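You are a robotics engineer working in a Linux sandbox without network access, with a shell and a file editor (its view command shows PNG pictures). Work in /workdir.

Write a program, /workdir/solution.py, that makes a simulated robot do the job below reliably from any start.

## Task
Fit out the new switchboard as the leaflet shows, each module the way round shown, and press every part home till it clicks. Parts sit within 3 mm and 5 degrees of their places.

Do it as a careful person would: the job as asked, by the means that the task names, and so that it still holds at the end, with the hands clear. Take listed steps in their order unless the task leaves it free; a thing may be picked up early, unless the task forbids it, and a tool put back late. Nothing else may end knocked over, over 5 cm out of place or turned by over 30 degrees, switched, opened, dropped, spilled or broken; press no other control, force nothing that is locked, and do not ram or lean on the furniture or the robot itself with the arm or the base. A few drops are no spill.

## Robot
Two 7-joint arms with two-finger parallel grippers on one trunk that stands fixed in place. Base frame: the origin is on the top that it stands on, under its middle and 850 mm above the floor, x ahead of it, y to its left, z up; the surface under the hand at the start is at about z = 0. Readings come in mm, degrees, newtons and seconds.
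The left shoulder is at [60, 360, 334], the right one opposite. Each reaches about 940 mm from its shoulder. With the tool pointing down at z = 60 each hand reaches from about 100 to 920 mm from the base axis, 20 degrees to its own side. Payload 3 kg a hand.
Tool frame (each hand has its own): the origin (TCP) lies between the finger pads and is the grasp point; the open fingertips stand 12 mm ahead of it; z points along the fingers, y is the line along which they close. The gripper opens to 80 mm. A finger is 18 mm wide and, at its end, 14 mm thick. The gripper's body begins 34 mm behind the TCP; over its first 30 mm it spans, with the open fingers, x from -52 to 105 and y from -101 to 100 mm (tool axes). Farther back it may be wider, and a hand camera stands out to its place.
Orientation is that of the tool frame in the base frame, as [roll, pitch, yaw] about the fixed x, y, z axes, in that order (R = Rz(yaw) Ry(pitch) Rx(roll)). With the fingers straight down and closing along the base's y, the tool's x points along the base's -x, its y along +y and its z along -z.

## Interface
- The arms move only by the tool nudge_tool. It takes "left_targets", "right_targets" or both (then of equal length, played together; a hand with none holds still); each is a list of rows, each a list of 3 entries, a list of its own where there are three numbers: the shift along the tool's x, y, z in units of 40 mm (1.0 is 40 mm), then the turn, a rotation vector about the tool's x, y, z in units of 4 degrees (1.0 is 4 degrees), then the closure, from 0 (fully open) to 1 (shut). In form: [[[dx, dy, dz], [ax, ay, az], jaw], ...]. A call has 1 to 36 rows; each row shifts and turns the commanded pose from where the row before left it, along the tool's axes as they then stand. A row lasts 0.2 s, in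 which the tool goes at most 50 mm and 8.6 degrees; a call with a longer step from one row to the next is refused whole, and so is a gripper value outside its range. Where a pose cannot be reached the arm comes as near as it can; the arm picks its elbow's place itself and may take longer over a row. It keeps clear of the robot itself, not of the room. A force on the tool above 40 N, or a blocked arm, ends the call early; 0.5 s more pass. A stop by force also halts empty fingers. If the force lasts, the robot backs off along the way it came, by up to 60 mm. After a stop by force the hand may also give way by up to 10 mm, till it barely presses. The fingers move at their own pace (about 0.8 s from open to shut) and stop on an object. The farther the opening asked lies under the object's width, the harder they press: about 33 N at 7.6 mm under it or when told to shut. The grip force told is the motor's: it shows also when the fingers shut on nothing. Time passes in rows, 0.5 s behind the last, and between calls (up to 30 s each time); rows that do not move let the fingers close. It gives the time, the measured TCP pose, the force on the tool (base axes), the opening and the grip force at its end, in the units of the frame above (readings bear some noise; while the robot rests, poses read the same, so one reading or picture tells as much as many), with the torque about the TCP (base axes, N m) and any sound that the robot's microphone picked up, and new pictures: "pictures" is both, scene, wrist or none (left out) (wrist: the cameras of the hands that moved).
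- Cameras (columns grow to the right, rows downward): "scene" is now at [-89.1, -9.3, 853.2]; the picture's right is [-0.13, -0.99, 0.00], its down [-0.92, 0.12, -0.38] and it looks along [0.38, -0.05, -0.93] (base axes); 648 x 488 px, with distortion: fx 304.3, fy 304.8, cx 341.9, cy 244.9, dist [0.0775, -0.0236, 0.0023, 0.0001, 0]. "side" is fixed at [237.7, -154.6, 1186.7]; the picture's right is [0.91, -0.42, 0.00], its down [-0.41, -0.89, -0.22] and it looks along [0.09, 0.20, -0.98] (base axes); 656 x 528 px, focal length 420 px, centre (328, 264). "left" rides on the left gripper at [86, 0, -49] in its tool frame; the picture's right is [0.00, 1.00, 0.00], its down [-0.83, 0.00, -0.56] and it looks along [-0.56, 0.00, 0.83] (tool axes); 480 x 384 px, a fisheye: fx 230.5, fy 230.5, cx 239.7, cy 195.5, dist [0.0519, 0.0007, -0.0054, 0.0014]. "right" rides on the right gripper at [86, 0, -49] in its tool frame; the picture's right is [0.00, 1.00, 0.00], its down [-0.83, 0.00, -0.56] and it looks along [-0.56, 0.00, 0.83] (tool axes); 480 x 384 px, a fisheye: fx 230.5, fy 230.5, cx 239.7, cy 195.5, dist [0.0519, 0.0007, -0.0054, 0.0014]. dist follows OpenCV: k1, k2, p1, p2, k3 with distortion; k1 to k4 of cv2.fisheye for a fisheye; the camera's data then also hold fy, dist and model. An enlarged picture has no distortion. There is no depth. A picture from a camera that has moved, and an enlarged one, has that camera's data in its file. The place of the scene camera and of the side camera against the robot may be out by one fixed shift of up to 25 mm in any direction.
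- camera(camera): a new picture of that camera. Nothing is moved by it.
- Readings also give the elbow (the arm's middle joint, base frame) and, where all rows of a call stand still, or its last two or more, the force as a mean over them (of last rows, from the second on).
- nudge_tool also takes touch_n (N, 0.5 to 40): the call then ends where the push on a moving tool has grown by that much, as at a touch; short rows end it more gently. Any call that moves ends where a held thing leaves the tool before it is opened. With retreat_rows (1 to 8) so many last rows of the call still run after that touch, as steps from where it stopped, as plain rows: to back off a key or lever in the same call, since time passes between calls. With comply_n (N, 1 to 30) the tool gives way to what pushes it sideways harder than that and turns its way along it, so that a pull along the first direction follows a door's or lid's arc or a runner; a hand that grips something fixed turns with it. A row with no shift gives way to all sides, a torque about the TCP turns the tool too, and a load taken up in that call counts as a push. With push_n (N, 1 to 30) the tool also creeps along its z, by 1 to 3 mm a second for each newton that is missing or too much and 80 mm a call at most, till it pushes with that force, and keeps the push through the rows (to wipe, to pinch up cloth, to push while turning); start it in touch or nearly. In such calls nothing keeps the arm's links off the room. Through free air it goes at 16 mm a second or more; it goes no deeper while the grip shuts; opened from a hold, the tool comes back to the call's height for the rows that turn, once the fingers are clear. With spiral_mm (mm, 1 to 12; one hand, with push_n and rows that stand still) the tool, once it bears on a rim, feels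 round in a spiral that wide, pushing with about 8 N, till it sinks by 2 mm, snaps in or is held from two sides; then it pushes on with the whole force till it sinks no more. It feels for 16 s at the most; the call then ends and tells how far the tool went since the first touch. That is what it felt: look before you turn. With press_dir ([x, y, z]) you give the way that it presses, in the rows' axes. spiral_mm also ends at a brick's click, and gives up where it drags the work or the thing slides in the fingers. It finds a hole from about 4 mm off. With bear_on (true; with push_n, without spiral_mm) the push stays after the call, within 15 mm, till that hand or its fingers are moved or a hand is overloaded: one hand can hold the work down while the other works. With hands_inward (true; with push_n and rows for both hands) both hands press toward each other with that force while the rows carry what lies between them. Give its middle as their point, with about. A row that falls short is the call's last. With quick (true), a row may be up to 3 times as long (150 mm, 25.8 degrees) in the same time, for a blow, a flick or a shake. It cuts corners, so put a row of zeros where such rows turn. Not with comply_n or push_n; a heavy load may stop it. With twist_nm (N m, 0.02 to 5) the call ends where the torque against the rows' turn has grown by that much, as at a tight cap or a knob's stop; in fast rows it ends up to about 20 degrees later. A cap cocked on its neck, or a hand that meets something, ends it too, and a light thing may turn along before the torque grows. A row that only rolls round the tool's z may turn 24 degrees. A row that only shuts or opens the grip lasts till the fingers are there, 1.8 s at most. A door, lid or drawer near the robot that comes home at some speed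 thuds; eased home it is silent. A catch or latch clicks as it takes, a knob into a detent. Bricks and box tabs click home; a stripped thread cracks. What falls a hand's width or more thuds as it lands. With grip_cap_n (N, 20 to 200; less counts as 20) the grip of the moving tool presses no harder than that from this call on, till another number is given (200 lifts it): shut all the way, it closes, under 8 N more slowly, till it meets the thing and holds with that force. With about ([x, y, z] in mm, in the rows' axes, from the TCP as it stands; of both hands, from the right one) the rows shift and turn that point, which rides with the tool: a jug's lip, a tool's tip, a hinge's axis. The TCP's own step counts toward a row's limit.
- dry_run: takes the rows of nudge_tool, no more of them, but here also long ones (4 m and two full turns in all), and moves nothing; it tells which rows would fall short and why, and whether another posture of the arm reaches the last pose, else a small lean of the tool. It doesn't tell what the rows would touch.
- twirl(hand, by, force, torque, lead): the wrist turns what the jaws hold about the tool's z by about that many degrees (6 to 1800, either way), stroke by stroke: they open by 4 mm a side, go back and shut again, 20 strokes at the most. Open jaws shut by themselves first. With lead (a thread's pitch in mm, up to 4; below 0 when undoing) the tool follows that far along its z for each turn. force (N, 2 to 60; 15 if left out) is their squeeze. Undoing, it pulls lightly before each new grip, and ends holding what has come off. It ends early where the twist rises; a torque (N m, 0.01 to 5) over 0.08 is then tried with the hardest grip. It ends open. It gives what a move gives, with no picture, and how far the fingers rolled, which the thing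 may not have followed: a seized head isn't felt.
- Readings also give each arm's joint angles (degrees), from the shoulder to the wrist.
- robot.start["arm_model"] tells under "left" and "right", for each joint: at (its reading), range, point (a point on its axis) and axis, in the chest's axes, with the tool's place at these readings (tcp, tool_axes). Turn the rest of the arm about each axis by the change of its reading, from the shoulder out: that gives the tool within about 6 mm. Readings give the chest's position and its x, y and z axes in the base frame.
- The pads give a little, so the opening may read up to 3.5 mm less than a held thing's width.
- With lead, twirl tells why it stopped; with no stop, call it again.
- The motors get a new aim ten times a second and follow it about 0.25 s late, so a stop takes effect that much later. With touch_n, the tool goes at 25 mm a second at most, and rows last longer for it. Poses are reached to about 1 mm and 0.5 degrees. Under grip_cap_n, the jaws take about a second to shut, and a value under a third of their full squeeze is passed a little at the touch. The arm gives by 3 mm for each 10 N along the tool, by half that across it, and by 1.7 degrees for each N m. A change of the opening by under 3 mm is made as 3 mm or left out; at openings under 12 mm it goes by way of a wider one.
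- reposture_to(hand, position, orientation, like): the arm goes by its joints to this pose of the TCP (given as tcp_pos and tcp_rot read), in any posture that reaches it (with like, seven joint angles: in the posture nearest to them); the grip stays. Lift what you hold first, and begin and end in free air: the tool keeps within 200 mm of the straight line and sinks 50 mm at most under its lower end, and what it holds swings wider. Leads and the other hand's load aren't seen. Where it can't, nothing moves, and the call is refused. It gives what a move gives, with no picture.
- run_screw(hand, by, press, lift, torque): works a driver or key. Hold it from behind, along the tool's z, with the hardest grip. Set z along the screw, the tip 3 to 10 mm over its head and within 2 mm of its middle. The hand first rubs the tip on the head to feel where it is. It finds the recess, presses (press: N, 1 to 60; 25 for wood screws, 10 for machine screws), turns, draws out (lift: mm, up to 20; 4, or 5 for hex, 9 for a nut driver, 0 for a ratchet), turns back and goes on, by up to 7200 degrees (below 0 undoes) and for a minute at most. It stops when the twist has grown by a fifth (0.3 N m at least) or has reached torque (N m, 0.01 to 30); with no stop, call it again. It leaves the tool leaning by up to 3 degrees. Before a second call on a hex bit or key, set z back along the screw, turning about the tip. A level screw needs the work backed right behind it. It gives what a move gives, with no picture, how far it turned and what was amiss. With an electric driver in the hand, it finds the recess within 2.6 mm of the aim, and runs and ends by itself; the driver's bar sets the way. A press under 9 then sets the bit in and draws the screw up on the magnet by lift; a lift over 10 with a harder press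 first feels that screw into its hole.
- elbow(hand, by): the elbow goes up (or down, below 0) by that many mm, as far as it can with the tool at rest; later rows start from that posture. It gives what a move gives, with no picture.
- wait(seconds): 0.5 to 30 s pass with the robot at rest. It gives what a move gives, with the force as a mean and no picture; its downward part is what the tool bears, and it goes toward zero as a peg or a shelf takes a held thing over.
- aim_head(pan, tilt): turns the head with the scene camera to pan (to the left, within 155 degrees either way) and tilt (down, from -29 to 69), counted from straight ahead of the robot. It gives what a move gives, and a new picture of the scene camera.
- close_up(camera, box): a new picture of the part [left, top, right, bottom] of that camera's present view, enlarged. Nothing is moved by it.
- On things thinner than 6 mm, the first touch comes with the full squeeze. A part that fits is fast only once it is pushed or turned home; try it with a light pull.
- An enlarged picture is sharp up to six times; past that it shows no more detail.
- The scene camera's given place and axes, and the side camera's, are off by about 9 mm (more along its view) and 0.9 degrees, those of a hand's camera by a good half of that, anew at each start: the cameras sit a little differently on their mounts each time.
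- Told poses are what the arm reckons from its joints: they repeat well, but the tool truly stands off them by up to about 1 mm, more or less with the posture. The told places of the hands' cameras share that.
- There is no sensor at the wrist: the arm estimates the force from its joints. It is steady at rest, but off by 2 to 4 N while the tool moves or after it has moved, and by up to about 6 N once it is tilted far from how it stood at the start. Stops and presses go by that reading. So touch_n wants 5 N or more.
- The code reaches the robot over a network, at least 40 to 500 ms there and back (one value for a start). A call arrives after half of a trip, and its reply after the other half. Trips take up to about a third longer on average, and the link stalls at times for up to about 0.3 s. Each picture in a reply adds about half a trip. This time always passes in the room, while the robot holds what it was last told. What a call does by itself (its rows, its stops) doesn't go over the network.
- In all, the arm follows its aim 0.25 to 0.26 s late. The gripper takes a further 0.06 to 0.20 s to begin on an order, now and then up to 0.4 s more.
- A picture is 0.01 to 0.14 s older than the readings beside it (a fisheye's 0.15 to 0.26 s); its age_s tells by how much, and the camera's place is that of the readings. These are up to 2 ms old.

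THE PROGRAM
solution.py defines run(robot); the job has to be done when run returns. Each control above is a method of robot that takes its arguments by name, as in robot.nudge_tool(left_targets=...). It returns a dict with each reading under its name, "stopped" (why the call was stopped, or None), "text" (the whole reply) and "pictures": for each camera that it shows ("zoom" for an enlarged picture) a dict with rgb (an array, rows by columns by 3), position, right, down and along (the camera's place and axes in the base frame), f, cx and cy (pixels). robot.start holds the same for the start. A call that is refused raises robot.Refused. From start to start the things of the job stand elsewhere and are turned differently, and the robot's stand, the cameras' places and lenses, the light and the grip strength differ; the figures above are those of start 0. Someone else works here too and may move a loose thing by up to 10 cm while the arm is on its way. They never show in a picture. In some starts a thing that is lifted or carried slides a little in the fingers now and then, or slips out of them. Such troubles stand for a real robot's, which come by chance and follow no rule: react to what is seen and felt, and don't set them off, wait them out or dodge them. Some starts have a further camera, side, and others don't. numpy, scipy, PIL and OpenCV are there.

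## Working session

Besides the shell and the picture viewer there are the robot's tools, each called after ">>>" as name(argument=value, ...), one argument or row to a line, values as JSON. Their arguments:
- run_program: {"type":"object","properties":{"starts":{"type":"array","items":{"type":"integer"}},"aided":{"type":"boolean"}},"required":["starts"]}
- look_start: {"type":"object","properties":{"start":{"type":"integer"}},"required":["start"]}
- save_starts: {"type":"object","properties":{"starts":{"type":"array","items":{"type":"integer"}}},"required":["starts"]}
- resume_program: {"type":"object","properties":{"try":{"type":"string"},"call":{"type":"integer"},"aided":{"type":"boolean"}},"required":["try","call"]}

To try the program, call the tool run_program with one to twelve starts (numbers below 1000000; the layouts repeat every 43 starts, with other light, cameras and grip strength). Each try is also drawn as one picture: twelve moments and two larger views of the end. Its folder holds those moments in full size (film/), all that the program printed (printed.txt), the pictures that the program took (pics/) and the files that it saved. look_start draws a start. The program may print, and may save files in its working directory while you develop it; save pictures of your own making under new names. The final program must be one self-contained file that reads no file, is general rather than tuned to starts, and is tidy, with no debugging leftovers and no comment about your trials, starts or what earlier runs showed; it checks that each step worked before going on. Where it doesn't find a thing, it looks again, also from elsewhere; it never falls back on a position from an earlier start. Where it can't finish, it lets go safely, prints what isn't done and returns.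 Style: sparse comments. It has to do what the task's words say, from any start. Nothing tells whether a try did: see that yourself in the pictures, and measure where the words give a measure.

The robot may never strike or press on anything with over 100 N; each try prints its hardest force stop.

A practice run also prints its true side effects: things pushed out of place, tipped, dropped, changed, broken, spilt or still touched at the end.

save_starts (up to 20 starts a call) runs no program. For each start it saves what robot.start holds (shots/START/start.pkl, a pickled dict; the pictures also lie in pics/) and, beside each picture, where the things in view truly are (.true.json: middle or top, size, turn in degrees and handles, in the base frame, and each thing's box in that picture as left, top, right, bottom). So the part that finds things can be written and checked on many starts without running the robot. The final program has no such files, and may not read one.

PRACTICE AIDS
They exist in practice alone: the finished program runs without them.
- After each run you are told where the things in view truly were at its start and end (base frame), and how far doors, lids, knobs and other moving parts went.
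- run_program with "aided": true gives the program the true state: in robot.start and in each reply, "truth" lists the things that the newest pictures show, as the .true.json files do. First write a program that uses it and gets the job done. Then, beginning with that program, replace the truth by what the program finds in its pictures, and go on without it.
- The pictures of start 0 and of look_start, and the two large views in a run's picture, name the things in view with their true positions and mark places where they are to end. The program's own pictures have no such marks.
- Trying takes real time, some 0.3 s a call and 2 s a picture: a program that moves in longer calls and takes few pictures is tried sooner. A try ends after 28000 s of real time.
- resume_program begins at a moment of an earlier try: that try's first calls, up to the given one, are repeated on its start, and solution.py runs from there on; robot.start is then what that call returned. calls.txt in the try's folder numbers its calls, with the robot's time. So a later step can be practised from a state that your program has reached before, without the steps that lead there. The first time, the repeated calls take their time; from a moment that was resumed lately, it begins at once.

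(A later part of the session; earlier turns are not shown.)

>>> run_program(
  starts=[40,41,42,143,144,145,146,147,148,149],
)

```text
start 40: the program ran to its end; ended at 1147 s after 706 calls; force stops 0; side effects: none; picture: runs/062_start40/film.png
truly, at the start (base frame, mm): switchboard case middle [239.0, -35.0, 18.0], turned -149.0 degrees; black rocker middle [235.0, 367.0, 23.0], turned -85.0 degrees; black rocker middle [229.0, 447.0, 23.0], turned -85.0 degrees; blue bell push middle [246.0, 248.0, 23.0], turned -85.0 degrees; blank module middle [239.0, 327.0, 21.0], turned -85.0 degrees; fan regulator middle [311.0, 354.0, 25.0], turned -85.0 degrees; white outlet module middle [318.0, 274.0, 21.0], turned -85.0 degrees; black rocker middle [242.0, 287.0, 23.0], turned -85.0 degrees; red lamp rocker middle [232.0, 407.0, 23.0], turned -85.0 degrees; grey outlet module middle [304.0, 433.0, 21.0], turned -85.0 degrees; black fan knob middle [377.0, 359.0, 12.0], turned -85.0 degrees; green safety cap middle [370.0, 439.0, 17.0], turned -85.0 degrees; cover plate middle [300.0, -350.0, 20.0], turned -107.0 degrees; orange safety cap middle [383.0, 280.0, 17.0], turned -85.0 degrees; sink light switch middle [638.0, 400.0, 268.0], turned to -7.0 degrees (shut -7.0, open 7.0); ceiling light switch middle [638.0, 424.0, 265.0], turned to 7.0 degrees (shut -7.0, open 7.0)
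truly, at the end (base frame, mm): switchboard case middle [241.0, -38.0, 18.0], turned -150.0 degrees; black rocker middle [286.0, -49.0, 31.0], turned -150.0 degrees; black rocker middle [306.0, -38.0, 31.0], turned -150.0 degrees; blue bell push middle [267.0, -61.0, 31.0], turned -150.0 degrees; blank module middle [247.0, -72.0, 29.0], turned -150.0 degrees; fan regulator middle [218.0, -88.0, 33.0], turned -150.0 degrees; white outlet module middle [263.0, 12.0, 29.0], turned -150.0 degrees; black rocker middle [234.0, -5.0, 31.0], turned -150.0 degrees; red lamp rocker middle [215.0, -17.0, 31.0], turned -150.0 degrees; grey outlet module middle [186.0, -33.0, 29.0], turned -150.0 degrees; black fan knob middle [218.0, -88.0, 53.0], turned -150.0 degrees; green safety cap middle [263.0, 12.0, 50.0], turned -149.0 degrees; cover plate middle [241.0, -38.0, 40.0], turned -150.0 degrees; orange safety cap middle [186.0, -33.0, 50.0], turned -149.0 degrees; kettle lid middle [414.0, -687.0, 185.0], turned to -0.0 degrees (shut 0.0, open 80.0); ceiling light switch middle [638.0, 424.0, 265.0], turned to 7.0 degrees (shut -7.0, open 7.0)
truly, parts that move: sink light switch turns from -7 (shut) to 7 (open) degrees: -7 at the start, -7 to -7 on the way, -7 at the end; ceiling light switch turns from -7 (shut) to 7 (open) degrees: 7 at the start, 7 to 7 on the way, 7 at the end; right socket switch turns from -7 (shut) to 7 (open) degrees: -7 at the start, -7 to -7 on the way, -7 at the end; kettle lid turns from 0 (shut) to 80 (open) degrees: -0 at the start, -0 to -0 on the way, -0 at the end; kettle switch turns from 0 (shut) to 12 (open) degrees: -0 at the start, -0 to -0 on the way, -0 at the end
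install: the fingers met something beside the fan regulator
Every part has clicked home.

start 41: the program ran to its end; ended at 1411 s after 800 calls; force stops 1, the hardest at 40 N; side effects: none; picture: runs/062_start41/film.png
truly, at the start (base frame, mm): switchboard case middle [269.0, -17.0, 18.0], turned 156.0 degrees; black rocker middle [239.0, 291.0, 23.0], turned -91.0 degrees; black rocker middle [241.0, 371.0, 23.0], turned -91.0 degrees; blue bell push middle [236.0, 171.0, 23.0], turned -91.0 degrees; blank module middle [238.0, 251.0, 21.0], turned -91.0 degrees; fan regulator middle [319.0, 283.0, 25.0], turned -59.0 degrees; white outlet module middle [311.0, 190.0, 21.0], turned -91.0 degrees; black rocker middle [237.0, 211.0, 23.0], turned -91.0 degrees; red lamp rocker middle [240.0, 331.0, 23.0], turned -91.0 degrees; grey outlet module middle [314.0, 350.0, 21.0], turned -91.0 degrees; black fan knob middle [379.0, 268.0, 12.0], turned -91.0 degrees; green safety cap middle [380.0, 348.0, 17.0], turned -91.0 degrees; cover plate middle [284.0, -433.0, 20.0], turned -81.0 degrees; orange safety cap middle [377.0, 188.0, 17.0], turned -91.0 degrees; sink light switch middle [638.0, 300.0, 268.0], turned to -7.0 degrees (shut -7.0, open 7.0); ceiling light switch middle [638.0, 324.0, 265.0], turned to 7.0 degrees (shut -7.0, open 7.0)
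truly, at the end (base frame, mm): switchboard case middle [282.0, 6.0, 18.0], turned 155.0 degrees; black rocker middle [305.0, 30.0, 31.0], turned 155.0 degrees; black rocker middle [298.0, -37.0, 31.0], turned 155.0 degrees; blue bell push middle [278.0, -28.0, 31.0], turned 154.0 degrees; blank module middle [258.0, -18.0, 29.0], turned 154.0 degrees; fan regulator middle [227.0, -3.0, 33.0], turned 155.0 degrees; white outlet module middle [336.0, 16.0, 29.0], turned 155.0 degrees; black rocker middle [318.0, -47.0, 31.0], turned 155.0 degrees; red lamp rocker middle [285.0, 40.0, 31.0], turned 154.0 degrees; grey outlet module middle [255.0, 55.0, 29.0], turned 154.0 degrees; black fan knob middle [379.0, 268.0, 12.0], turned -91.0 degrees; green safety cap middle [380.0, 348.0, 17.0], turned -91.0 degrees; cover plate middle [287.0, 4.0, 46.0], turned 155.0 degrees; orange safety cap middle [377.0, 188.0, 17.0], turned -91.0 degrees; kettle lid middle [419.0, -798.0, 185.0], turned to -0.0 degrees (shut 0.0, open 80.0); ceiling light switch middle [638.0, 324.0, 265.0], turned to 7.0 degrees (shut -7.0, open 7.0)
truly, parts that move: sink light switch turns from -7 (shut) to 7 (open) degrees: -7 at the start, -7 to -7 on the way, -7 at the end; ceiling light switch turns from -7 (shut) to 7 (open) degrees: 7 at the start, 7 to 7 on the way, 7 at the end; right socket switch turns from -7 (shut) to 7 (open) degrees: -7 at the start, -7 to -7 on the way, -7 at the end; left socket switch turns from -7 (shut) to 7 (open) degrees: -7 at the start, -7 to -7 on the way, -7 at the end; kettle lid turns from 0 (shut) to 80 (open) degrees: -0 at the start, -0 to -0 on the way, -0 at the end
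install: the cover plate has not clicked home
install: the case is not where it was
install: the cover plate has not clicked home
install: the cover plate has not clicked home
install: the cover plate has not clicked home
install: the case is not where it was
install: the cover plate has not clicked home
install: the cover plate has not clicked home
install: the case is not where it was
Not fitted: cover plate, knob, green cap, orange cap

start 42: the program ran to its end; ended at 1522 s after 1128 calls; force stops 1, the hardest at 46 N; side effects: none; picture: runs/062_start42/film.png
truly, at the start (base frame, mm): switchboard case middle [241.0, 67.0, 18.0], turned -178.0 degrees; black rocker middle [232.0, 367.0, 23.0], turned -83.0 degrees; black rocker middle [222.0, 446.0, 23.0], turned -83.0 degrees; blue bell push middle [246.0, 248.0, 23.0], turned -83.0 degrees; blank module middle [237.0, 327.0, 21.0], turned -83.0 degrees; fan regulator middle [308.0, 356.0, 25.0], turned -83.0 degrees; white outlet module middle [318.0, 277.0, 21.0], turned -83.0 degrees; black rocker middle [242.0, 287.0, 23.0], turned -83.0 degrees; red lamp rocker middle [227.0, 407.0, 23.0], turned -83.0 degrees; grey outlet module middle [298.0, 435.0, 21.0], turned -83.0 degrees; black fan knob middle [373.0, 364.0, 12.0], turned -83.0 degrees; green safety cap middle [363.0, 443.0, 17.0], turned -83.0 degrees; cover plate middle [264.0, -293.0, 20.0], turned -87.0 degrees; orange safety cap middle [383.0, 285.0, 17.0], turned -83.0 degrees; switchboard leaflet middle [544.0, 15.0, 133.0], turned -91.0 degrees; ceiling light switch middle [638.0, 424.0, 265.0], turned to 7.0 degrees (shut -7.0, open 7.0)
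truly, at the end (base frame, mm): switchboard case middle [241.0, 63.0, 18.0], turned -178.0 degrees; black rocker middle [275.0, 32.0, 31.0], turned -178.0 degrees; black rocker middle [298.0, 32.0, 31.0], turned -178.0 degrees; blue bell push middle [253.0, 31.0, 31.0], turned -178.0 degrees; blank module middle [231.0, 30.0, 29.0], turned -178.0 degrees; fan regulator middle [197.0, 30.0, 33.0], turned -178.0 degrees; white outlet module middle [285.0, 97.0, 29.0], turned -179.0 degrees; black rocker middle [251.0, 95.0, 31.0], turned -178.0 degrees; red lamp rocker middle [229.0, 94.0, 41.0], turned -178.0 degrees; grey outlet module middle [298.0, 435.0, 21.0], turned -83.0 degrees; black fan knob middle [373.0, 364.0, 12.0], turned -83.0 degrees; green safety cap middle [363.0, 443.0, 17.0], turned -83.0 degrees; cover plate middle [264.0, -293.0, 20.0], turned -87.0 degrees; orange safety cap middle [383.0, 285.0, 17.0], turned -83.0 degrees; kettle lid middle [423.0, -666.0, 185.0], turned to -0.0 degrees (shut 0.0, open 80.0); ceiling light switch middle [638.0, 424.0, 265.0], turned to 7.0 degrees (shut -7.0, open 7.0)
truly, parts that move: ceiling light switch turns from -7 (shut) to 7 (open) degrees: 7 at the start, 7 to 7 on the way, 7 at the end; sink light switch turns from -7 (shut) to 7 (open) degrees: -7 at the start, -7 to -7 on the way, -7 at the end; kettle lid turns from 0 (shut) to 80 (open) degrees: -0 at the start, -0 to -0 on the way, -0 at the end; right socket switch turns from -7 (shut) to 7 (open) degrees: -7 at the start, -7 to -7 on the way, -7 at the end
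install: the left arm finds no way to [241. 288.  73.]
install: the left arm finds no way to [241. 287.  72.]
install: the red lamp rocker has not clicked home
install: the red lamp rocker has not clicked home
install: the red lamp rocker has not clicked home
install: the red lamp rocker has not clicked home
install: the red lamp rocker has not clicked home
install: the red lamp rocker has not clicked home
install: the red lamp rocker has not clicked home
install: the red lamp rocker has not clicked home
install: the red lamp rocker has not clicked home
Not fitted: red lamp rocker, grey outlet, cover plate, knob, green cap, orange cap

start 143: the program ran to its end; ended at 1048 s after 642 calls; force stops 0; side effects: none; picture: runs/062_start143/film.png
truly, at the start (base frame, mm): switchboard case middle [270.0, -81.0, 18.0], turned 90.0 degrees; black rocker middle [235.0, 329.0, 23.0], turned -91.0 degrees; black rocker middle [236.0, 409.0, 23.0], turned -91.0 degrees; blue bell push middle [233.0, 209.0, 23.0], turned -91.0 degrees; blank module middle [234.0, 289.0, 21.0], turned -91.0 degrees; fan regulator middle [308.0, 307.0, 25.0], turned -91.0 degrees; white outlet module middle [307.0, 227.0, 21.0], turned -91.0 degrees; black rocker middle [233.0, 249.0, 23.0], turned -91.0 degrees; red lamp rocker middle [235.0, 369.0, 23.0], turned -91.0 degrees; grey outlet module middle [310.0, 387.0, 21.0], turned -91.0 degrees; black fan knob middle [374.0, 306.0, 12.0], turned -91.0 degrees; green safety cap middle [376.0, 386.0, 17.0], turned -91.0 degrees; cover plate middle [275.0, -387.0, 20.0], turned -93.0 degrees; orange safety cap middle [373.0, 226.0, 17.0], turned -91.0 degrees; ceiling light switch middle [638.0, 374.0, 265.0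], turned to 7.0 degrees (shut -7.0, open 7.0); sink light switch middle [638.0, 350.0, 268.0], turned to -7.0 degrees (shut -7.0, open 7.0)
truly, at the end (base frame, mm): switchboard case middle [269.0, -82.0, 18.0], turned 89.0 degrees; black rocker middle [301.0, -94.0, 31.0], turned 89.0 degrees; black rocker middle [237.0, -116.0, 31.0], turned 89.0 degrees; blue bell push middle [237.0, -93.0, 31.0], turned 89.0 degrees; blank module middle [237.0, -71.0, 29.0], turned 89.0 degrees; fan regulator middle [238.0, -37.0, 33.0], turned 90.0 degrees; white outlet module middle [301.0, -128.0, 29.0], turned 89.0 degrees; black rocker middle [236.0, -138.0, 31.0], turned 89.0 degrees; red lamp rocker middle [301.0, -71.0, 31.0], turned 89.0 degrees; grey outlet module middle [302.0, -38.0, 29.0], turned 89.0 degrees; black fan knob middle [238.0, -37.0, 53.0], turned 90.0 degrees; green safety cap middle [301.0, -128.0, 50.0], turned 89.0 degrees; cover plate middle [269.0, -82.0, 40.0], turned 89.0 degrees; orange safety cap middle [302.0, -38.0, 50.0], turned 89.0 degrees; ceiling light switch middle [638.0, 374.0, 265.0], turned to 7.0 degrees (shut -7.0, open 7.0); kettle lid middle [450.0, -767.0, 185.0], turned to -0.0 degrees (shut 0.0, open 80.0)
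truly, parts that move: ceiling light switch turns from -7 (shut) to 7 (open) degrees: 7 at the start, 7 to 7 on the way, 7 at the end; sink light switch turns from -7 (shut) to 7 (open) degrees: -7 at the start, -7 to -7 on the way, -7 at the end; right socket switch turns from -7 (shut) to 7 (open) degrees: -7 at the start, -7 to -7 on the way, -7 at the end; left socket switch turns from -7 (shut) to 7 (open) degrees: -7 at the start, -7 to -7 on the way, -7 at the end; kettle lid turns from 0 (shut) to 80 (open) degrees: -0 at the start, -0 to -0 on the way, -0 at the end
Every part has clicked home.

start 144: the program ran to its end; ended at 1224 s after 708 calls; force stops 0; side effects: none; picture: runs/062_start144/film.png
truly, at the start (base frame, mm): switchboard case middle [303.0, -53.0, 18.0], turned -102.0 degrees; black rocker middle [229.0, 279.0, 23.0], turned -89.0 degrees; black rocker middle [227.0, 359.0, 23.0], turned -89.0 degrees; blue bell push middle [231.0, 159.0, 23.0], turned -89.0 degrees; blank module middle [229.0, 239.0, 21.0], turned -89.0 degrees; fan regulator middle [303.0, 260.0, 25.0], turned -89.0 degrees; white outlet module middle [304.0, 180.0, 21.0], turned -89.0 degrees; black rocker middle [230.0, 199.0, 23.0], turned -89.0 degrees; red lamp rocker middle [228.0, 319.0, 23.0], turned -89.0 degrees; grey outlet module middle [302.0, 340.0, 21.0], turned -89.0 degrees; black fan knob middle [369.0, 262.0, 12.0], turned -89.0 degrees; green safety cap middle [368.0, 342.0, 17.0], turned -89.0 degrees; cover plate middle [300.0, -381.0, 20.0], turned -90.0 degrees; orange safety cap middle [370.0, 182.0, 17.0], turned -89.0 degrees; sink light switch middle [638.0, 300.0, 268.0], turned to -7.0 degrees (shut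 -7.0, open 7.0); ceiling light switch middle [638.0, 324.0, 265.0], turned to 7.0 degrees (shut -7.0, open 7.0)
truly, at the end (base frame, mm): switchboard case middle [304.0, -55.0, 18.0], turned -101.0 degrees; black rocker middle [275.0, -39.0, 31.0], turned -101.0 degrees; black rocker middle [342.0, -28.0, 32.0], turned -101.0 degrees; blue bell push middle [338.0, -50.0, 31.0], turned -101.0 degrees; blank module middle [333.0, -72.0, 29.0], turned -101.0 degrees; fan regulator middle [327.0, -106.0, 33.0], turned -100.0 degrees; white outlet module middle [281.0, -5.0, 29.0], turned -100.0 degrees; black rocker middle [346.0, -6.0, 31.0], turned -100.0 degrees; red lamp rocker middle [271.0, -61.0, 31.0], turned -101.0 degrees; grey outlet module middle [264.0, -94.0, 29.0], turned -100.0 degrees; black fan knob middle [327.0, -106.0, 53.0], turned -101.0 degrees; green safety cap middle [281.0, -5.0, 50.0], turned -100.0 degrees; cover plate middle [304.0, -55.0, 40.0], turned -101.0 degrees; orange safety cap middle [264.0, -94.0, 50.0], turned -100.0 degrees; kettle lid middle [430.0, -771.0, 185.0], turned to -0.0 degrees (shut 0.0, open 80.0); ceiling light switch middle [638.0, 324.0, 265.0], turned to 7.0 degrees (shut -7.0, open 7.0)
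truly, parts that move: sink light switch turns from -7 (shut) to 7 (open) degrees: -7 at the start, -7 to -7 on the way, -7 at the end; ceiling light switch turns from -7 (shut) to 7 (open) degrees: 7 at the start, 7 to 7 on the way, 7 at the end; right socket switch turns from -7 (shut) to 7 (open) degrees: -7 at the start, -7 to -7 on the way, -7 at the end; left socket switch turns from -7 (shut) to 7 (open) degrees: -7 at the start, -7 to -7 on the way, -7 at the end; kettle lid turns from 0 (shut) to 80 (open) degrees: -0 at the start, -0 to -0 on the way, -0 at the end
Every part has clicked home.

start 145: the program ran to its end; ended at 915 s after 640 calls; force stops 1, the hardest at 52 N; side effects: none; picture: runs/062_start145/film.png
truly, at the start (base frame, mm): switchboard case middle [235.0, 20.0, 18.0], turned 119.0 degrees; black rocker middle [237.0, 376.0, 23.0], turned -87.0 degrees; black rocker middle [234.0, 456.0, 23.0], turned -87.0 degrees; blue bell push middle [242.0, 256.0, 23.0], turned -87.0 degrees; blank module middle [239.0, 336.0, 21.0], turned -87.0 degrees; fan regulator middle [326.0, 348.0, 25.0], turned 5.0 degrees; white outlet module middle [315.0, 280.0, 21.0], turned -87.0 degrees; black rocker middle [241.0, 296.0, 23.0], turned -87.0 degrees; red lamp rocker middle [235.0, 416.0, 23.0], turned -87.0 degrees; grey outlet module middle [308.0, 439.0, 21.0], turned -87.0 degrees; black fan knob middle [378.0, 362.0, 12.0], turned -87.0 degrees; green safety cap middle [374.0, 442.0, 17.0], turned -87.0 degrees; cover plate middle [349.0, -352.0, 20.0], turned -100.0 degrees; orange safety cap middle [381.0, 283.0, 17.0], turned -87.0 degrees; ceiling light switch middle [638.0, 424.0, 265.0], turned to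 7.0 degrees (shut -7.0, open 7.0); sink light switch middle [638.0, 400.0, 268.0], turned to -7.0 degrees (shut -7.0, open 7.0)
truly, at the end (base frame, mm): switchboard case middle [235.0, 17.0, 18.0], turned 119.0 degrees; black rocker middle [224.0, -28.0, 31.0], turned 119.0 degrees; black rocker middle [235.0, -47.0, 31.0], turned 120.0 degrees; blue bell push middle [212.0, -8.0, 31.0], turned 120.0 degrees; blank module middle [201.0, 11.0, 29.0], turned 119.0 degrees; fan regulator middle [185.0, 41.0, 33.0], turned 120.0 degrees; white outlet module middle [285.0, -6.0, 29.0], turned 120.0 degrees; black rocker middle [269.0, 23.0, 31.0], turned 120.0 degrees; red lamp rocker middle [257.0, 43.0, 31.0], turned 120.0 degrees; grey outlet module middle [241.0, 72.0, 29.0], turned 120.0 degrees; black fan knob middle [185.0, 41.0, 53.0], turned 119.0 degrees; green safety cap middle [285.0, -6.0, 50.0], turned 119.0 degrees; cover plate middle [235.0, 17.0, 40.0], turned 120.0 degrees; orange safety cap middle [241.0, 72.0, 50.0], turned 120.0 degrees; kettle lid middle [445.0, -704.0, 185.0], turned to -0.0 degrees (shut 0.0, open 80.0); ceiling light switch middle [638.0, 424.0, 265.0], turned to 7.0 degrees (shut -7.0, open 7.0)
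truly, parts that move: ceiling light switch turns from -7 (shut) to 7 (open) degrees: 7 at the start, 7 to 7 on the way, 7 at the end; sink light switch turns from -7 (shut) to 7 (open) degrees: -7 at the start, -7 to -7 on the way, -7 at the end; right socket switch turns from -7 (shut) to 7 (open) degrees: -7 at the start, -7 to -7 on the way, -7 at the end; left socket switch turns from -7 (shut) to 7 (open) degrees: -7 at the start, -7 to -7 on the way, -7 at the end; kettle lid turns from 0 (shut) to 80 (open) degrees: -0 at the start, -0 to -0 on the way, -0 at the end; kettle switch turns from 0 (shut) to 12 (open) degrees: -0 at the start, -0 to -0 on the way, -0 at the end
Every part has clicked home.

start 146: the program ran to its end; ended at 1127 s after 667 calls; force stops 2, the hardest at 81 N; side effects: none; picture: runs/062_start146/film.png
truly, at the start (base frame, mm): switchboard case middle [240.0, -10.0, 18.0], turned 143.0 degrees; black rocker middle [239.0, 335.0, 23.0], turned -90.0 degrees; black rocker middle [239.0, 415.0, 23.0], turned -90.0 degrees; blue bell push middle [239.0, 215.0, 23.0], turned -90.0 degrees; blank module middle [239.0, 295.0, 21.0], turned -90.0 degrees; fan regulator middle [313.0, 315.0, 25.0], turned -90.0 degrees; white outlet module middle [313.0, 235.0, 21.0], turned -90.0 degrees; black rocker middle [239.0, 255.0, 23.0], turned -90.0 degrees; red lamp rocker middle [239.0, 375.0, 23.0], turned -90.0 degrees; grey outlet module middle [313.0, 395.0, 21.0], turned -90.0 degrees; black fan knob middle [379.0, 315.0, 12.0], turned -90.0 degrees; green safety cap middle [379.0, 395.0, 17.0], turned -90.0 degrees; cover plate middle [291.0, -350.0, 20.0], turned -97.0 degrees; orange safety cap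 middle [379.0, 235.0, 17.0], turned -90.0 degrees; ceiling light switch middle [638.0, 374.0, 265.0], turned to 7.0 degrees (shut -7.0, open 7.0); sink light switch middle [638.0, 350.0, 268.0], turned to -7.0 degrees (shut -7.0, open 7.0)
truly, at the end (base frame, mm): switchboard case middle [240.0, -12.0, 18.0], turned 143.0 degrees; black rocker middle [268.0, 7.0, 31.0], turned 143.0 degrees; black rocker middle [247.0, -58.0, 31.0], turned 142.0 degrees; blue bell push middle [229.0, -44.0, 31.0], turned 144.0 degrees; blank module middle [211.0, -31.0, 29.0], turned 143.0 degrees; fan regulator middle [185.0, -10.0, 33.0], turned 143.0 degrees; white outlet module middle [295.0, -13.0, 29.0], turned 143.0 degrees; black rocker middle [265.0, -72.0, 31.0], turned 143.0 degrees; red lamp rocker middle [250.0, 20.0, 31.0], turned 143.0 degrees; grey outlet module middle [223.0, 41.0, 29.0], turned 144.0 degrees; black fan knob middle [185.0, -10.0, 53.0], turned 143.0 degrees; green safety cap middle [295.0, -13.0, 50.0], turned 143.0 degrees; cover plate middle [240.0, -12.0, 40.0], turned 143.0 degrees; orange safety cap middle [223.0, 41.0, 50.0], turned 144.0 degrees; kettle lid middle [453.0, -753.0, 185.0], turned to -0.0 degrees (shut 0.0, open 80.0); ceiling light switch middle [638.0, 374.0, 265.0], turned to 7.0 degrees (shut -7.0, open 7.0)
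truly, parts that move: ceiling light switch turns from -7 (shut) to 7 (open) degrees: 7 at the start, 7 to 7 on the way, 7 at the end; sink light switch turns from -7 (shut) to 7 (open) degrees: -7 at the start, -7 to -7 on the way, -7 at the end; right socket switch turns from -7 (shut) to 7 (open) degrees: -7 at the start, -7 to -7 on the way, -7 at the end; left socket switch turns from -7 (shut) to 7 (open) degrees: -7 at the start, -7 to -7 on the way, -7 at the end; kettle lid turns from 0 (shut) to 80 (open) degrees: -0 at the start, -0 to -0 on the way, -0 at the end
Every part has clicked home.

start 147: the program ran to its end; ended at 970 s after 684 calls; force stops 0; side effects: none; picture: runs/062_start147/film.png
truly, at the start (base frame, mm): switchboard case middle [246.0, -85.0, 18.0], turned 121.0 degrees; black rocker middle [242.0, 348.0, 23.0], turned -92.0 degrees; black rocker middle [244.0, 428.0, 23.0], turned -92.0 degrees; blue bell push middle [238.0, 228.0, 23.0], turned -92.0 degrees; blank module middle [241.0, 308.0, 21.0], turned -92.0 degrees; fan regulator middle [309.0, 319.0, 25.0], turned -101.0 degrees; white outlet module middle [313.0, 246.0, 21.0], turned -92.0 degrees; black rocker middle [240.0, 268.0, 23.0], turned -92.0 degrees; red lamp rocker middle [243.0, 388.0, 23.0], turned -92.0 degrees; grey outlet module middle [321.0, 396.0, 21.0], turned -102.0 degrees; black fan knob middle [381.0, 324.0, 12.0], turned -92.0 degrees; green safety cap middle [383.0, 404.0, 17.0], turned -92.0 degrees; cover plate middle [315.0, -387.0, 20.0], turned -83.0 degrees; orange safety cap middle [379.0, 244.0, 17.0], turned -92.0 degrees; sink light switch middle [638.0, 350.0, 268.0], turned to -7.0 degrees (shut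 -7.0, open 7.0); ceiling light switch middle [638.0, 374.0, 265.0], turned to 7.0 degrees (shut -7.0, open 7.0)
truly, at the end (base frame, mm): switchboard case middle [246.0, -87.0, 18.0], turned 121.0 degrees; black rocker middle [279.0, -81.0, 31.0], turned 121.0 degrees; black rocker middle [235.0, -133.0, 31.0], turned 121.0 degrees; blue bell push middle [224.0, -114.0, 31.0], turned 121.0 degrees; blank module middle [212.0, -94.0, 29.0], turned 121.0 degrees; fan regulator middle [196.0, -65.0, 33.0], turned 121.0 degrees; white outlet module middle [297.0, -110.0, 29.0], turned 121.0 degrees; black rocker middle [247.0, -152.0, 31.0], turned 121.0 degrees; red lamp rocker middle [268.0, -61.0, 31.0], turned 121.0 degrees; grey outlet module middle [250.0, -32.0, 29.0], turned 121.0 degrees; black fan knob middle [196.0, -65.0, 53.0], turned 121.0 degrees; green safety cap middle [297.0, -110.0, 50.0], turned 121.0 degrees; cover plate middle [246.0, -87.0, 40.0], turned 121.0 degrees; orange safety cap middle [250.0, -32.0, 50.0], turned 122.0 degrees; ceiling light switch middle [638.0, 374.0, 265.0], turned to 7.0 degrees (shut -7.0, open 7.0); sink light switch middle [638.0, 350.0, 268.0], turned to -7.0 degrees (shut -7.0, open 7.0)
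truly, parts that move: sink light switch turns from -7 (shut) to 7 (open) degrees: -7 at the start, -7 to -7 on the way, -7 at the end; ceiling light switch turns from -7 (shut) to 7 (open) degrees: 7 at the start, 7 to 7 on the way, 7 at the end; right socket switch turns from -7 (shut) to 7 (open) degrees: -7 at the start, -7 to -7 on the way, -7 at the end; kettle lid turns from 0 (shut) to 80 (open) degrees: -0 at the start, -0 to -0 on the way, -0 at the end
Every part has clicked home.

start 148: the program ran to its end; ended at 1140 s after 684 calls; force stops 0; side effects: none; picture: runs/062_start148/film.png
truly, at the start (base frame, mm): switchboard case middle [251.0, 46.0, 18.0], turned 170.0 degrees; black rocker middle [239.0, 385.0, 23.0], turned -90.0 degrees; black rocker middle [239.0, 465.0, 23.0], turned -90.0 degrees; blue bell push middle [239.0, 265.0, 23.0], turned -90.0 degrees; blank module middle [239.0, 345.0, 21.0], turned -90.0 degrees; fan regulator middle [313.0, 365.0, 25.0], turned -90.0 degrees; white outlet module middle [313.0, 285.0, 21.0], turned -90.0 degrees; black rocker middle [239.0, 305.0, 23.0], turned -90.0 degrees; red lamp rocker middle [239.0, 425.0, 23.0], turned -90.0 degrees; grey outlet module middle [313.0, 445.0, 21.0], turned -90.0 degrees; black fan knob middle [379.0, 365.0, 12.0], turned -90.0 degrees; green safety cap middle [379.0, 445.0, 17.0], turned -90.0 degrees; cover plate middle [263.0, -269.0, 20.0], turned -80.0 degrees; orange safety cap middle [379.0, 285.0, 17.0], turned -90.0 degrees; switchboard leaflet middle [537.0, 39.0, 133.0], turned -90.0 degrees; right socket switch middle [638.0, 344.0, 211.0], turned to -7.0 degrees (shut -7.0, open 7.0)
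truly, at the end (base frame, mm): switchboard case middle [251.0, 43.0, 18.0], turned 169.0 degrees; black rocker middle [268.0, 72.0, 31.0], turned 169.0 degrees; black rocker middle [301.0, 1.0, 31.0], turned 169.0 degrees; blue bell push middle [256.0, 9.0, 31.0], turned 169.0 degrees; blank module middle [234.0, 14.0, 29.0], turned 169.0 degrees; fan regulator middle [201.0, 20.0, 33.0], turned 169.0 degrees; white outlet module middle [302.0, 66.0, 29.0], turned 169.0 degrees; black rocker middle [279.0, 5.0, 31.0], turned 168.0 degrees; red lamp rocker middle [246.0, 76.0, 31.0], turned 169.0 degrees; grey outlet module middle [213.0, 83.0, 29.0], turned 169.0 degrees; black fan knob middle [201.0, 20.0, 53.0], turned 170.0 degrees; green safety cap middle [302.0, 66.0, 50.0], turned 169.0 degrees; cover plate middle [251.0, 43.0, 40.0], turned 169.0 degrees; orange safety cap middle [213.0, 83.0, 50.0], turned 169.0 degrees; kettle lid middle [451.0, -699.0, 185.0], turned to -0.0 degrees (shut 0.0, open 80.0); ceiling light switch middle [638.0, 424.0, 265.0], turned to 7.0 degrees (shut -7.0, open 7.0)
truly, parts that move: right socket switch turns from -7 (shut) to 7 (open) degrees: -7 at the start, -7 to -7 on the way, -7 at the end; ceiling light switch turns from -7 (shut) to 7 (open) degrees: 7 at the start, 7 to 7 on the way, 7 at the end; sink light switch turns from -7 (shut) to 7 (open) degrees: -7 at the start, -7 to -7 on the way, -7 at the end; kettle lid turns from 0 (shut) to 80 (open) degrees: -0 at the start, -0 to -0 on the way, -0 at the end
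Every part has clicked home.

start 149: the program ran to its end; ended at 952 s after 646 calls; force stops 0; side effects: none; picture: runs/062_start149/film.png
truly, at the start (base frame, mm): switchboard case middle [232.0, -27.0, 18.0], turned 43.0 degrees; black rocker middle [226.0, 327.0, 23.0], turned -88.0 degrees; black rocker middle [223.0, 406.0, 23.0], turned -88.0 degrees; blue bell push middle [231.0, 207.0, 23.0], turned -88.0 degrees; blank module middle [228.0, 287.0, 21.0], turned -88.0 degrees; fan regulator middle [301.0, 309.0, 25.0], turned -88.0 degrees; white outlet module middle [304.0, 229.0, 21.0], turned -88.0 degrees; black rocker middle [229.0, 247.0, 23.0], turned -88.0 degrees; red lamp rocker middle [225.0, 367.0, 23.0], turned -88.0 degrees; grey outlet module middle [298.0, 389.0, 21.0], turned -88.0 degrees; black fan knob middle [367.0, 312.0, 12.0], turned -88.0 degrees; green safety cap middle [364.0, 392.0, 17.0], turned -88.0 degrees; cover plate middle [290.0, -383.0, 20.0], turned -87.0 degrees; orange safety cap middle [370.0, 232.0, 17.0], turned -88.0 degrees; ceiling light switch middle [638.0, 374.0, 265.0], turned to 7.0 degrees (shut -7.0, open 7.0); sink light switch middle [638.0, 350.0, 268.0], turned to -7.0 degrees (shut -7.0, open 7.0)
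truly, at the end (base frame, mm): switchboard case middle [230.0, -27.0, 18.0], turned 43.0 degrees; black rocker middle [243.0, -58.0, 31.0], turned 43.0 degrees; black rocker middle [167.0, -42.0, 31.0], turned 43.0 degrees; blue bell push middle [200.0, -11.0, 32.0], turned 43.0 degrees; blank module middle [216.0, 5.0, 29.0], turned 43.0 degrees; fan regulator middle [241.0, 27.0, 33.0], turned 42.0 degrees; white outlet module middle [218.0, -81.0, 29.0], turned 43.0 degrees; black rocker middle [183.0, -26.0, 31.0], turned 43.0 degrees; red lamp rocker middle [260.0, -43.0, 31.0], turned 43.0 degrees; grey outlet module middle [284.0, -20.0, 29.0], turned 42.0 degrees; black fan knob middle [241.0, 27.0, 53.0], turned 44.0 degrees; green safety cap middle [218.0, -81.0, 50.0], turned 43.0 degrees; cover plate middle [230.0, -27.0, 40.0], turned 43.0 degrees; orange safety cap middle [284.0, -20.0, 50.0], turned 42.0 degrees; ceiling light switch middle [638.0, 374.0, 265.0], turned to 7.0 degrees (shut -7.0, open 7.0); sink light switch middle [638.0, 350.0, 268.0], turned to -7.0 degrees (shut -7.0, open 7.0)
truly, parts that move: ceiling light switch turns from -7 (shut) to 7 (open) degrees: 7 at the start, 7 to 7 on the way, 7 at the end; sink light switch turns from -7 (shut) to 7 (open) degrees: -7 at the start, -7 to -7 on the way, -7 at the end; right socket switch turns from -7 (shut) to 7 (open) degrees: -7 at the start, -7 to -7 on the way, -7 at the end; left socket switch turns from -7 (shut) to 7 (open) degrees: -7 at the start, -7 to -7 on the way, -7 at the end; kettle lid turns from 0 (shut) to 80 (open) degrees: -0 at the start, -0 to -0 on the way, -0 at the end
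Every part has clicked home.
```

```bash
cd /workdir && ls runs/062_start42 runs/062_start42/pics | head -30; head -3 runs/062_start42/calls.txt | cut -c1-400; grep -n -i "passed its limit\|force" runs/062_start146/calls.txt | grep -v "as much as" | cut -c1-400 | head
```

```text
runs/062_start42:
calls.txt
film
film.png
pics
printed.txt
solution.py

runs/062_start42/pics:
000_left.json
000_left.png
000_right.json
000_right.png
000_scene.json
000_scene.png
000_side.json
000_side.png
013_zoom.json
013_zoom.png
018_zoom.json
018_zoom.png
026_zoom.json
026_zoom.png
030_zoom.json
030_zoom.png
034_zoom.json
034_zoom.png
037_zoom.json
037_zoom.png
042_zoom.json
1 3.0 s reposture_to
2 4.4 s reposture_to
3 5.9 s reposture_to
```

View /workdir/runs/062_start41/film.png

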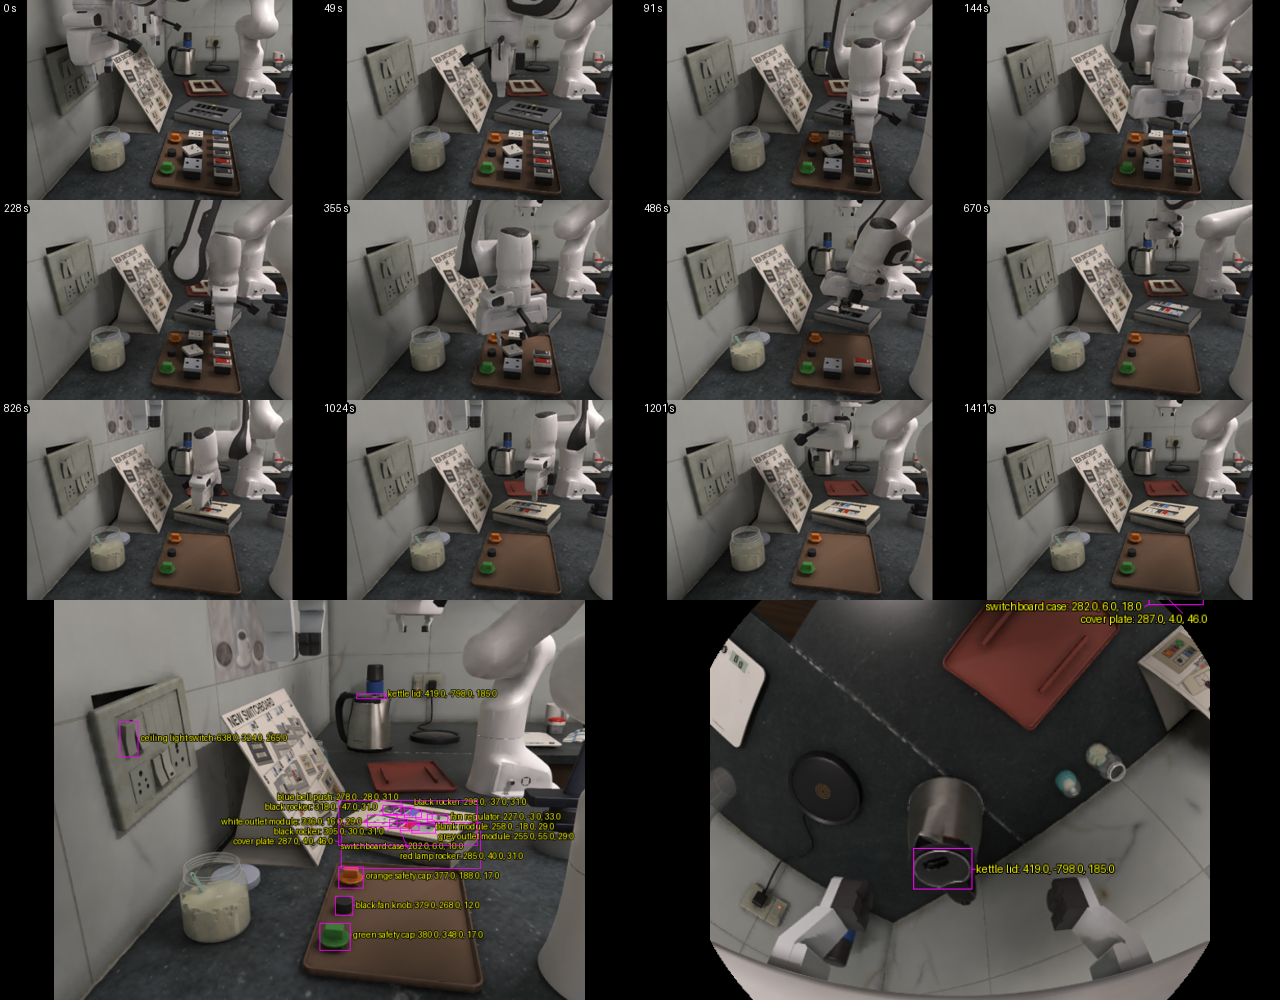

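```bash
cd /workdir && awk '{printf "%s:%s:%s ", $1,$2,substr($4,1,1)} END{print ""}' runs/062_start41/calls.txt | tr ' ' '\n' | sed -n 470,620p | tr '\n' ' '; echo; cut -d' ' -f4- runs/062_start146/calls.txt | sort | uniq -c; ls runs/062_start41/pics | grep png | tail -40 | tr '\n' ' '; echo;  ls runs/062_start42/pics | grep png | tail -40 | tr '\n' ' '
```

```text
470:744.6:r 471:744.8:c 472:752.9:n 473:753.7:n 474:755.8:n 475:757.7:n 476:758.8:n 477:761.0:n 478:765.1:r 479:766.6:r 480:768.5:r 481:769.8:r 482:771.7:r 483:773.0:r 484:775.1:r 485:776.3:r 486:778.4:r 487:780.6:r 488:782.9:r 489:784.1:r 490:784.3:c 491:786.0:n 492:787.2:n 493:788.3:n 494:789.4:n 495:791.1:n 496:791.2:c 497:792.9:n 498:793.7:n 499:794.8:n 500:796.2:n 501:797.1:n 502:798.0:n 503:805.9:n 504:813.7:n 505:821.6:n 506:822.5:n 507:823.4:n 508:824.2:n 509:825.1:n 510:826.0:n 511:827.5:n 512:828.7:n 513:830.0:n 514:830.9:n 515:832.0:n 516:833.3:n 517:834.1:n 518:835.0:n 519:842.9:n 520:850.8:n 521:858.6:n 522:859.5:n 523:860.4:n 524:861.3:n 525:862.1:n 526:863.0:n 527:863.9:n 528:865.4:n 529:866.7:n 530:867.8:n 531:868.7:n 532:871.4:r 533:873.5:r 534:874.9:r 535:875.1:c 536:876.7:n 537:877.6:n 538:880.7:r 539:882.5:r 540:884.0:r 541:885.7:r 542:887.5:r 543:889.0:r 544:890.7:r 545:892.2:r 546:893.7:r 547:895.9:r 548:897.3:r 549:899.1:r 550:900.6:r 551:900.8:c 552:917.3:r 553:918.9:r 554:920.5:r 555:921.8:r 556:924.7:r 557:926.0:r 558:927.7:r 559:929.3:r 560:930.8:r 561:932.3:r 562:933.4:r 563:935.4:r 564:937.6:r 565:939.7:r 566:941.4:r 567:941.6:c 568:943.2:n 569:944.1:n 570:945.1:n 571:946.4:n 572:947.2:n 573:948.1:n 574:956.0:n 575:963.9:n 576:971.7:n 577:972.6:n 578:973.5:n 579:974.4:n 580:975.2:n 581:976.1:n 582:977.6:n 583:978.8:n 584:980.6:n 585:981.5:n 586:982.6:n 587:984.0:n 588:984.8:n 589:985.7:n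 590:993.6:n 591:1001.5:n 592:1009.3:n 593:1010.2:n 594:1011.1:n 595:1012.0:n 596:1012.8:n 597:1013.7:n 598:1014.6:n 599:1016.1:n 600:1017.3:n 601:1018.4:n 602:1019.3:n 603:1022.1:r 604:1024.2:r 605:1025.2:r 606:1025.4:c 607:1027.6:n 608:1028.5:n 609:1029.5:n 610:1031.0:n 611:1031.8:n 612:1032.7:n 613:1034.0:n 614:1035.3:n 615:1037.0:n 616:1037.9:n 617:1039.0:n 618:1040.3:n 619:1041.2:n 620:1042.1:n 
     59 close_up
    323 nudge_tool
    279 reposture_to
138_zoom.png 168_zoom.png 183_zoom.png 185_zoom.png 192_zoom.png 220_zoom.png 235_zoom.png 242_zoom.png 267_zoom.png 282_zoom.png 288_zoom.png 307_zoom.png 323_zoom.png 330_zoom.png 350_zoom.png 366_zoom.png 372_zoom.png 398_zoom.png 419_zoom.png 426_zoom.png 450_zoom.png 465_zoom.png 471_zoom.png 496_zoom.png 499_zoom.png 507_zoom.png 511_zoom.png 525_zoom.png 545_zoom.png 551_zoom.png 592_zoom.png 608_zoom.png 625_zoom.png 666_zoom.png 698_zoom.png 738_zoom.png 754_zoom.png 772_zoom.png 812_zoom.png 852_zoom.png 
087_zoom.png 1059_zoom.png 1125_zoom.png 221_zoom.png 241_zoom.png 248_zoom.png 272_zoom.png 289_zoom.png 291_zoom.png 298_zoom.png 323_zoom.png 341_zoom.png 348_zoom.png 378_zoom.png 397_zoom.png 403_zoom.png 421_zoom.png 437_zoom.png 444_zoom.png 494_zoom.png 495_zoom.png 496_zoom.png 498_zoom.png 499_zoom.png 500_zoom.png 502_zoom.png 503_zoom.png 504_zoom.png 516_zoom.png 536_zoom.png 542_zoom.png 571_zoom.png 590_zoom.png 596_zoom.png 663_zoom.png 729_zoom.png 795_zoom.png 861_zoom.png 927_zoom.png 993_zoom.png 
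```

```bash
cd /workdir && cat > m3.py <<'E'
import sys,cv2,numpy as np
cols,size=int(sys.argv[1]),int(sys.argv[2]);ims=[]
for a in sys.argv[3:]:
    r,ns=a.split(':')
    for n in ns.split(','):
        im=cv2.imread('/workdir/runs/%s/pics/%03d_zoom.png'%(r,int(n)))
        im=cv2.resize(im,(size,size),interpolation=cv2.INTER_AREA);cv2.putText(im,r[4:]+':'+n,(3,14),0,.45,(0,255,255),1);ims.append(im)
while len(ims)%cols: ims.append(ims[0]*0)
cv2.imwrite('/workdir/v/a.png',np.vstack([np.hstack(ims[i:i+cols]) for i in range(0,len(ims),cols)]))
E
python3 m3.py 3 480 062_start41:545,551,592,625 062_start42:590,596,663,729,1125; awk '{printf "%s:%s:%s ", $1,$2,substr($4,1,1)} END{print ""}' runs/062_start42/calls.txt | tr ' ' '\n' | sed -n 500,620p | tr '\n' ' '
```

```text
500:919.2:r 501:919.3:c 502:920.3:n 503:921.9:n 504:923.7:n 505:924.7:n 506:926.3:n 507:926.4:c 508:927.8:n 509:928.6:n 510:929.6:n 511:933.4:n 512:934.5:n 513:935.3:n 514:936.1:n 515:936.9:n 516:937.7:n 517:938.5:n 518:939.3:n 519:940.1:n 520:940.9:n 521:941.7:n 522:942.5:n 523:943.3:n 524:944.1:n 525:944.9:n 526:945.7:n 527:946.5:n 528:947.3:n 529:948.1:n 530:948.9:n 531:949.7:n 532:950.5:n 533:951.3:n 534:952.1:n 535:952.9:n 536:955.6:n 537:957.2:n 538:958.6:n 539:959.4:n 540:960.4:n 541:963.4:n 542:964.2:n 543:965.0:n 544:965.8:n 545:966.6:n 546:967.4:n 547:968.2:n 548:969.0:n 549:969.8:n 550:970.6:n 551:971.4:n 552:972.2:n 553:973.0:n 554:973.8:n 555:974.5:n 556:975.4:n 557:976.2:n 558:977.0:n 559:977.8:n 560:978.6:n 561:979.4:n 562:980.2:n 563:981.0:n 564:981.8:n 565:982.6:n 566:985.3:n 567:986.7:n 568:988.5:n 569:989.3:n 570:991.2:r 571:992.3:r 572:992.4:c 573:994.0:n 574:994.8:n 575:995.8:n 576:998.8:n 577:999.6:n 578:1000.4:n 579:1001.2:n 580:1002.0:n 581:1002.8:n 582:1003.6:n 583:1004.4:n 584:1005.2:n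 585:1006.0:n 586:1006.8:n 587:1007.6:n 588:1008.4:n 589:1009.2:n 590:1010.0:n 591:1010.8:n 592:1011.6:n 593:1012.4:n 594:1013.2:n 595:1014.0:n 596:1014.8:n 597:1015.5:n 598:1016.5:n 599:1017.3:n 600:1018.1:n 601:1020.9:n 602:1022.4:n 603:1024.2:n 604:1025.0:n 605:1026.0:n 606:1029.0:n 607:1029.8:n 608:1030.6:n 609:1031.4:n 610:1032.2:n 611:1033.0:n 612:1033.8:n 613:1034.6:n 614:1035.4:n 615:1036.2:n 616:1037.0:n 617:1037.8:n 618:1038.6:n 619:1039.4:n 620:1040.2:n 
```

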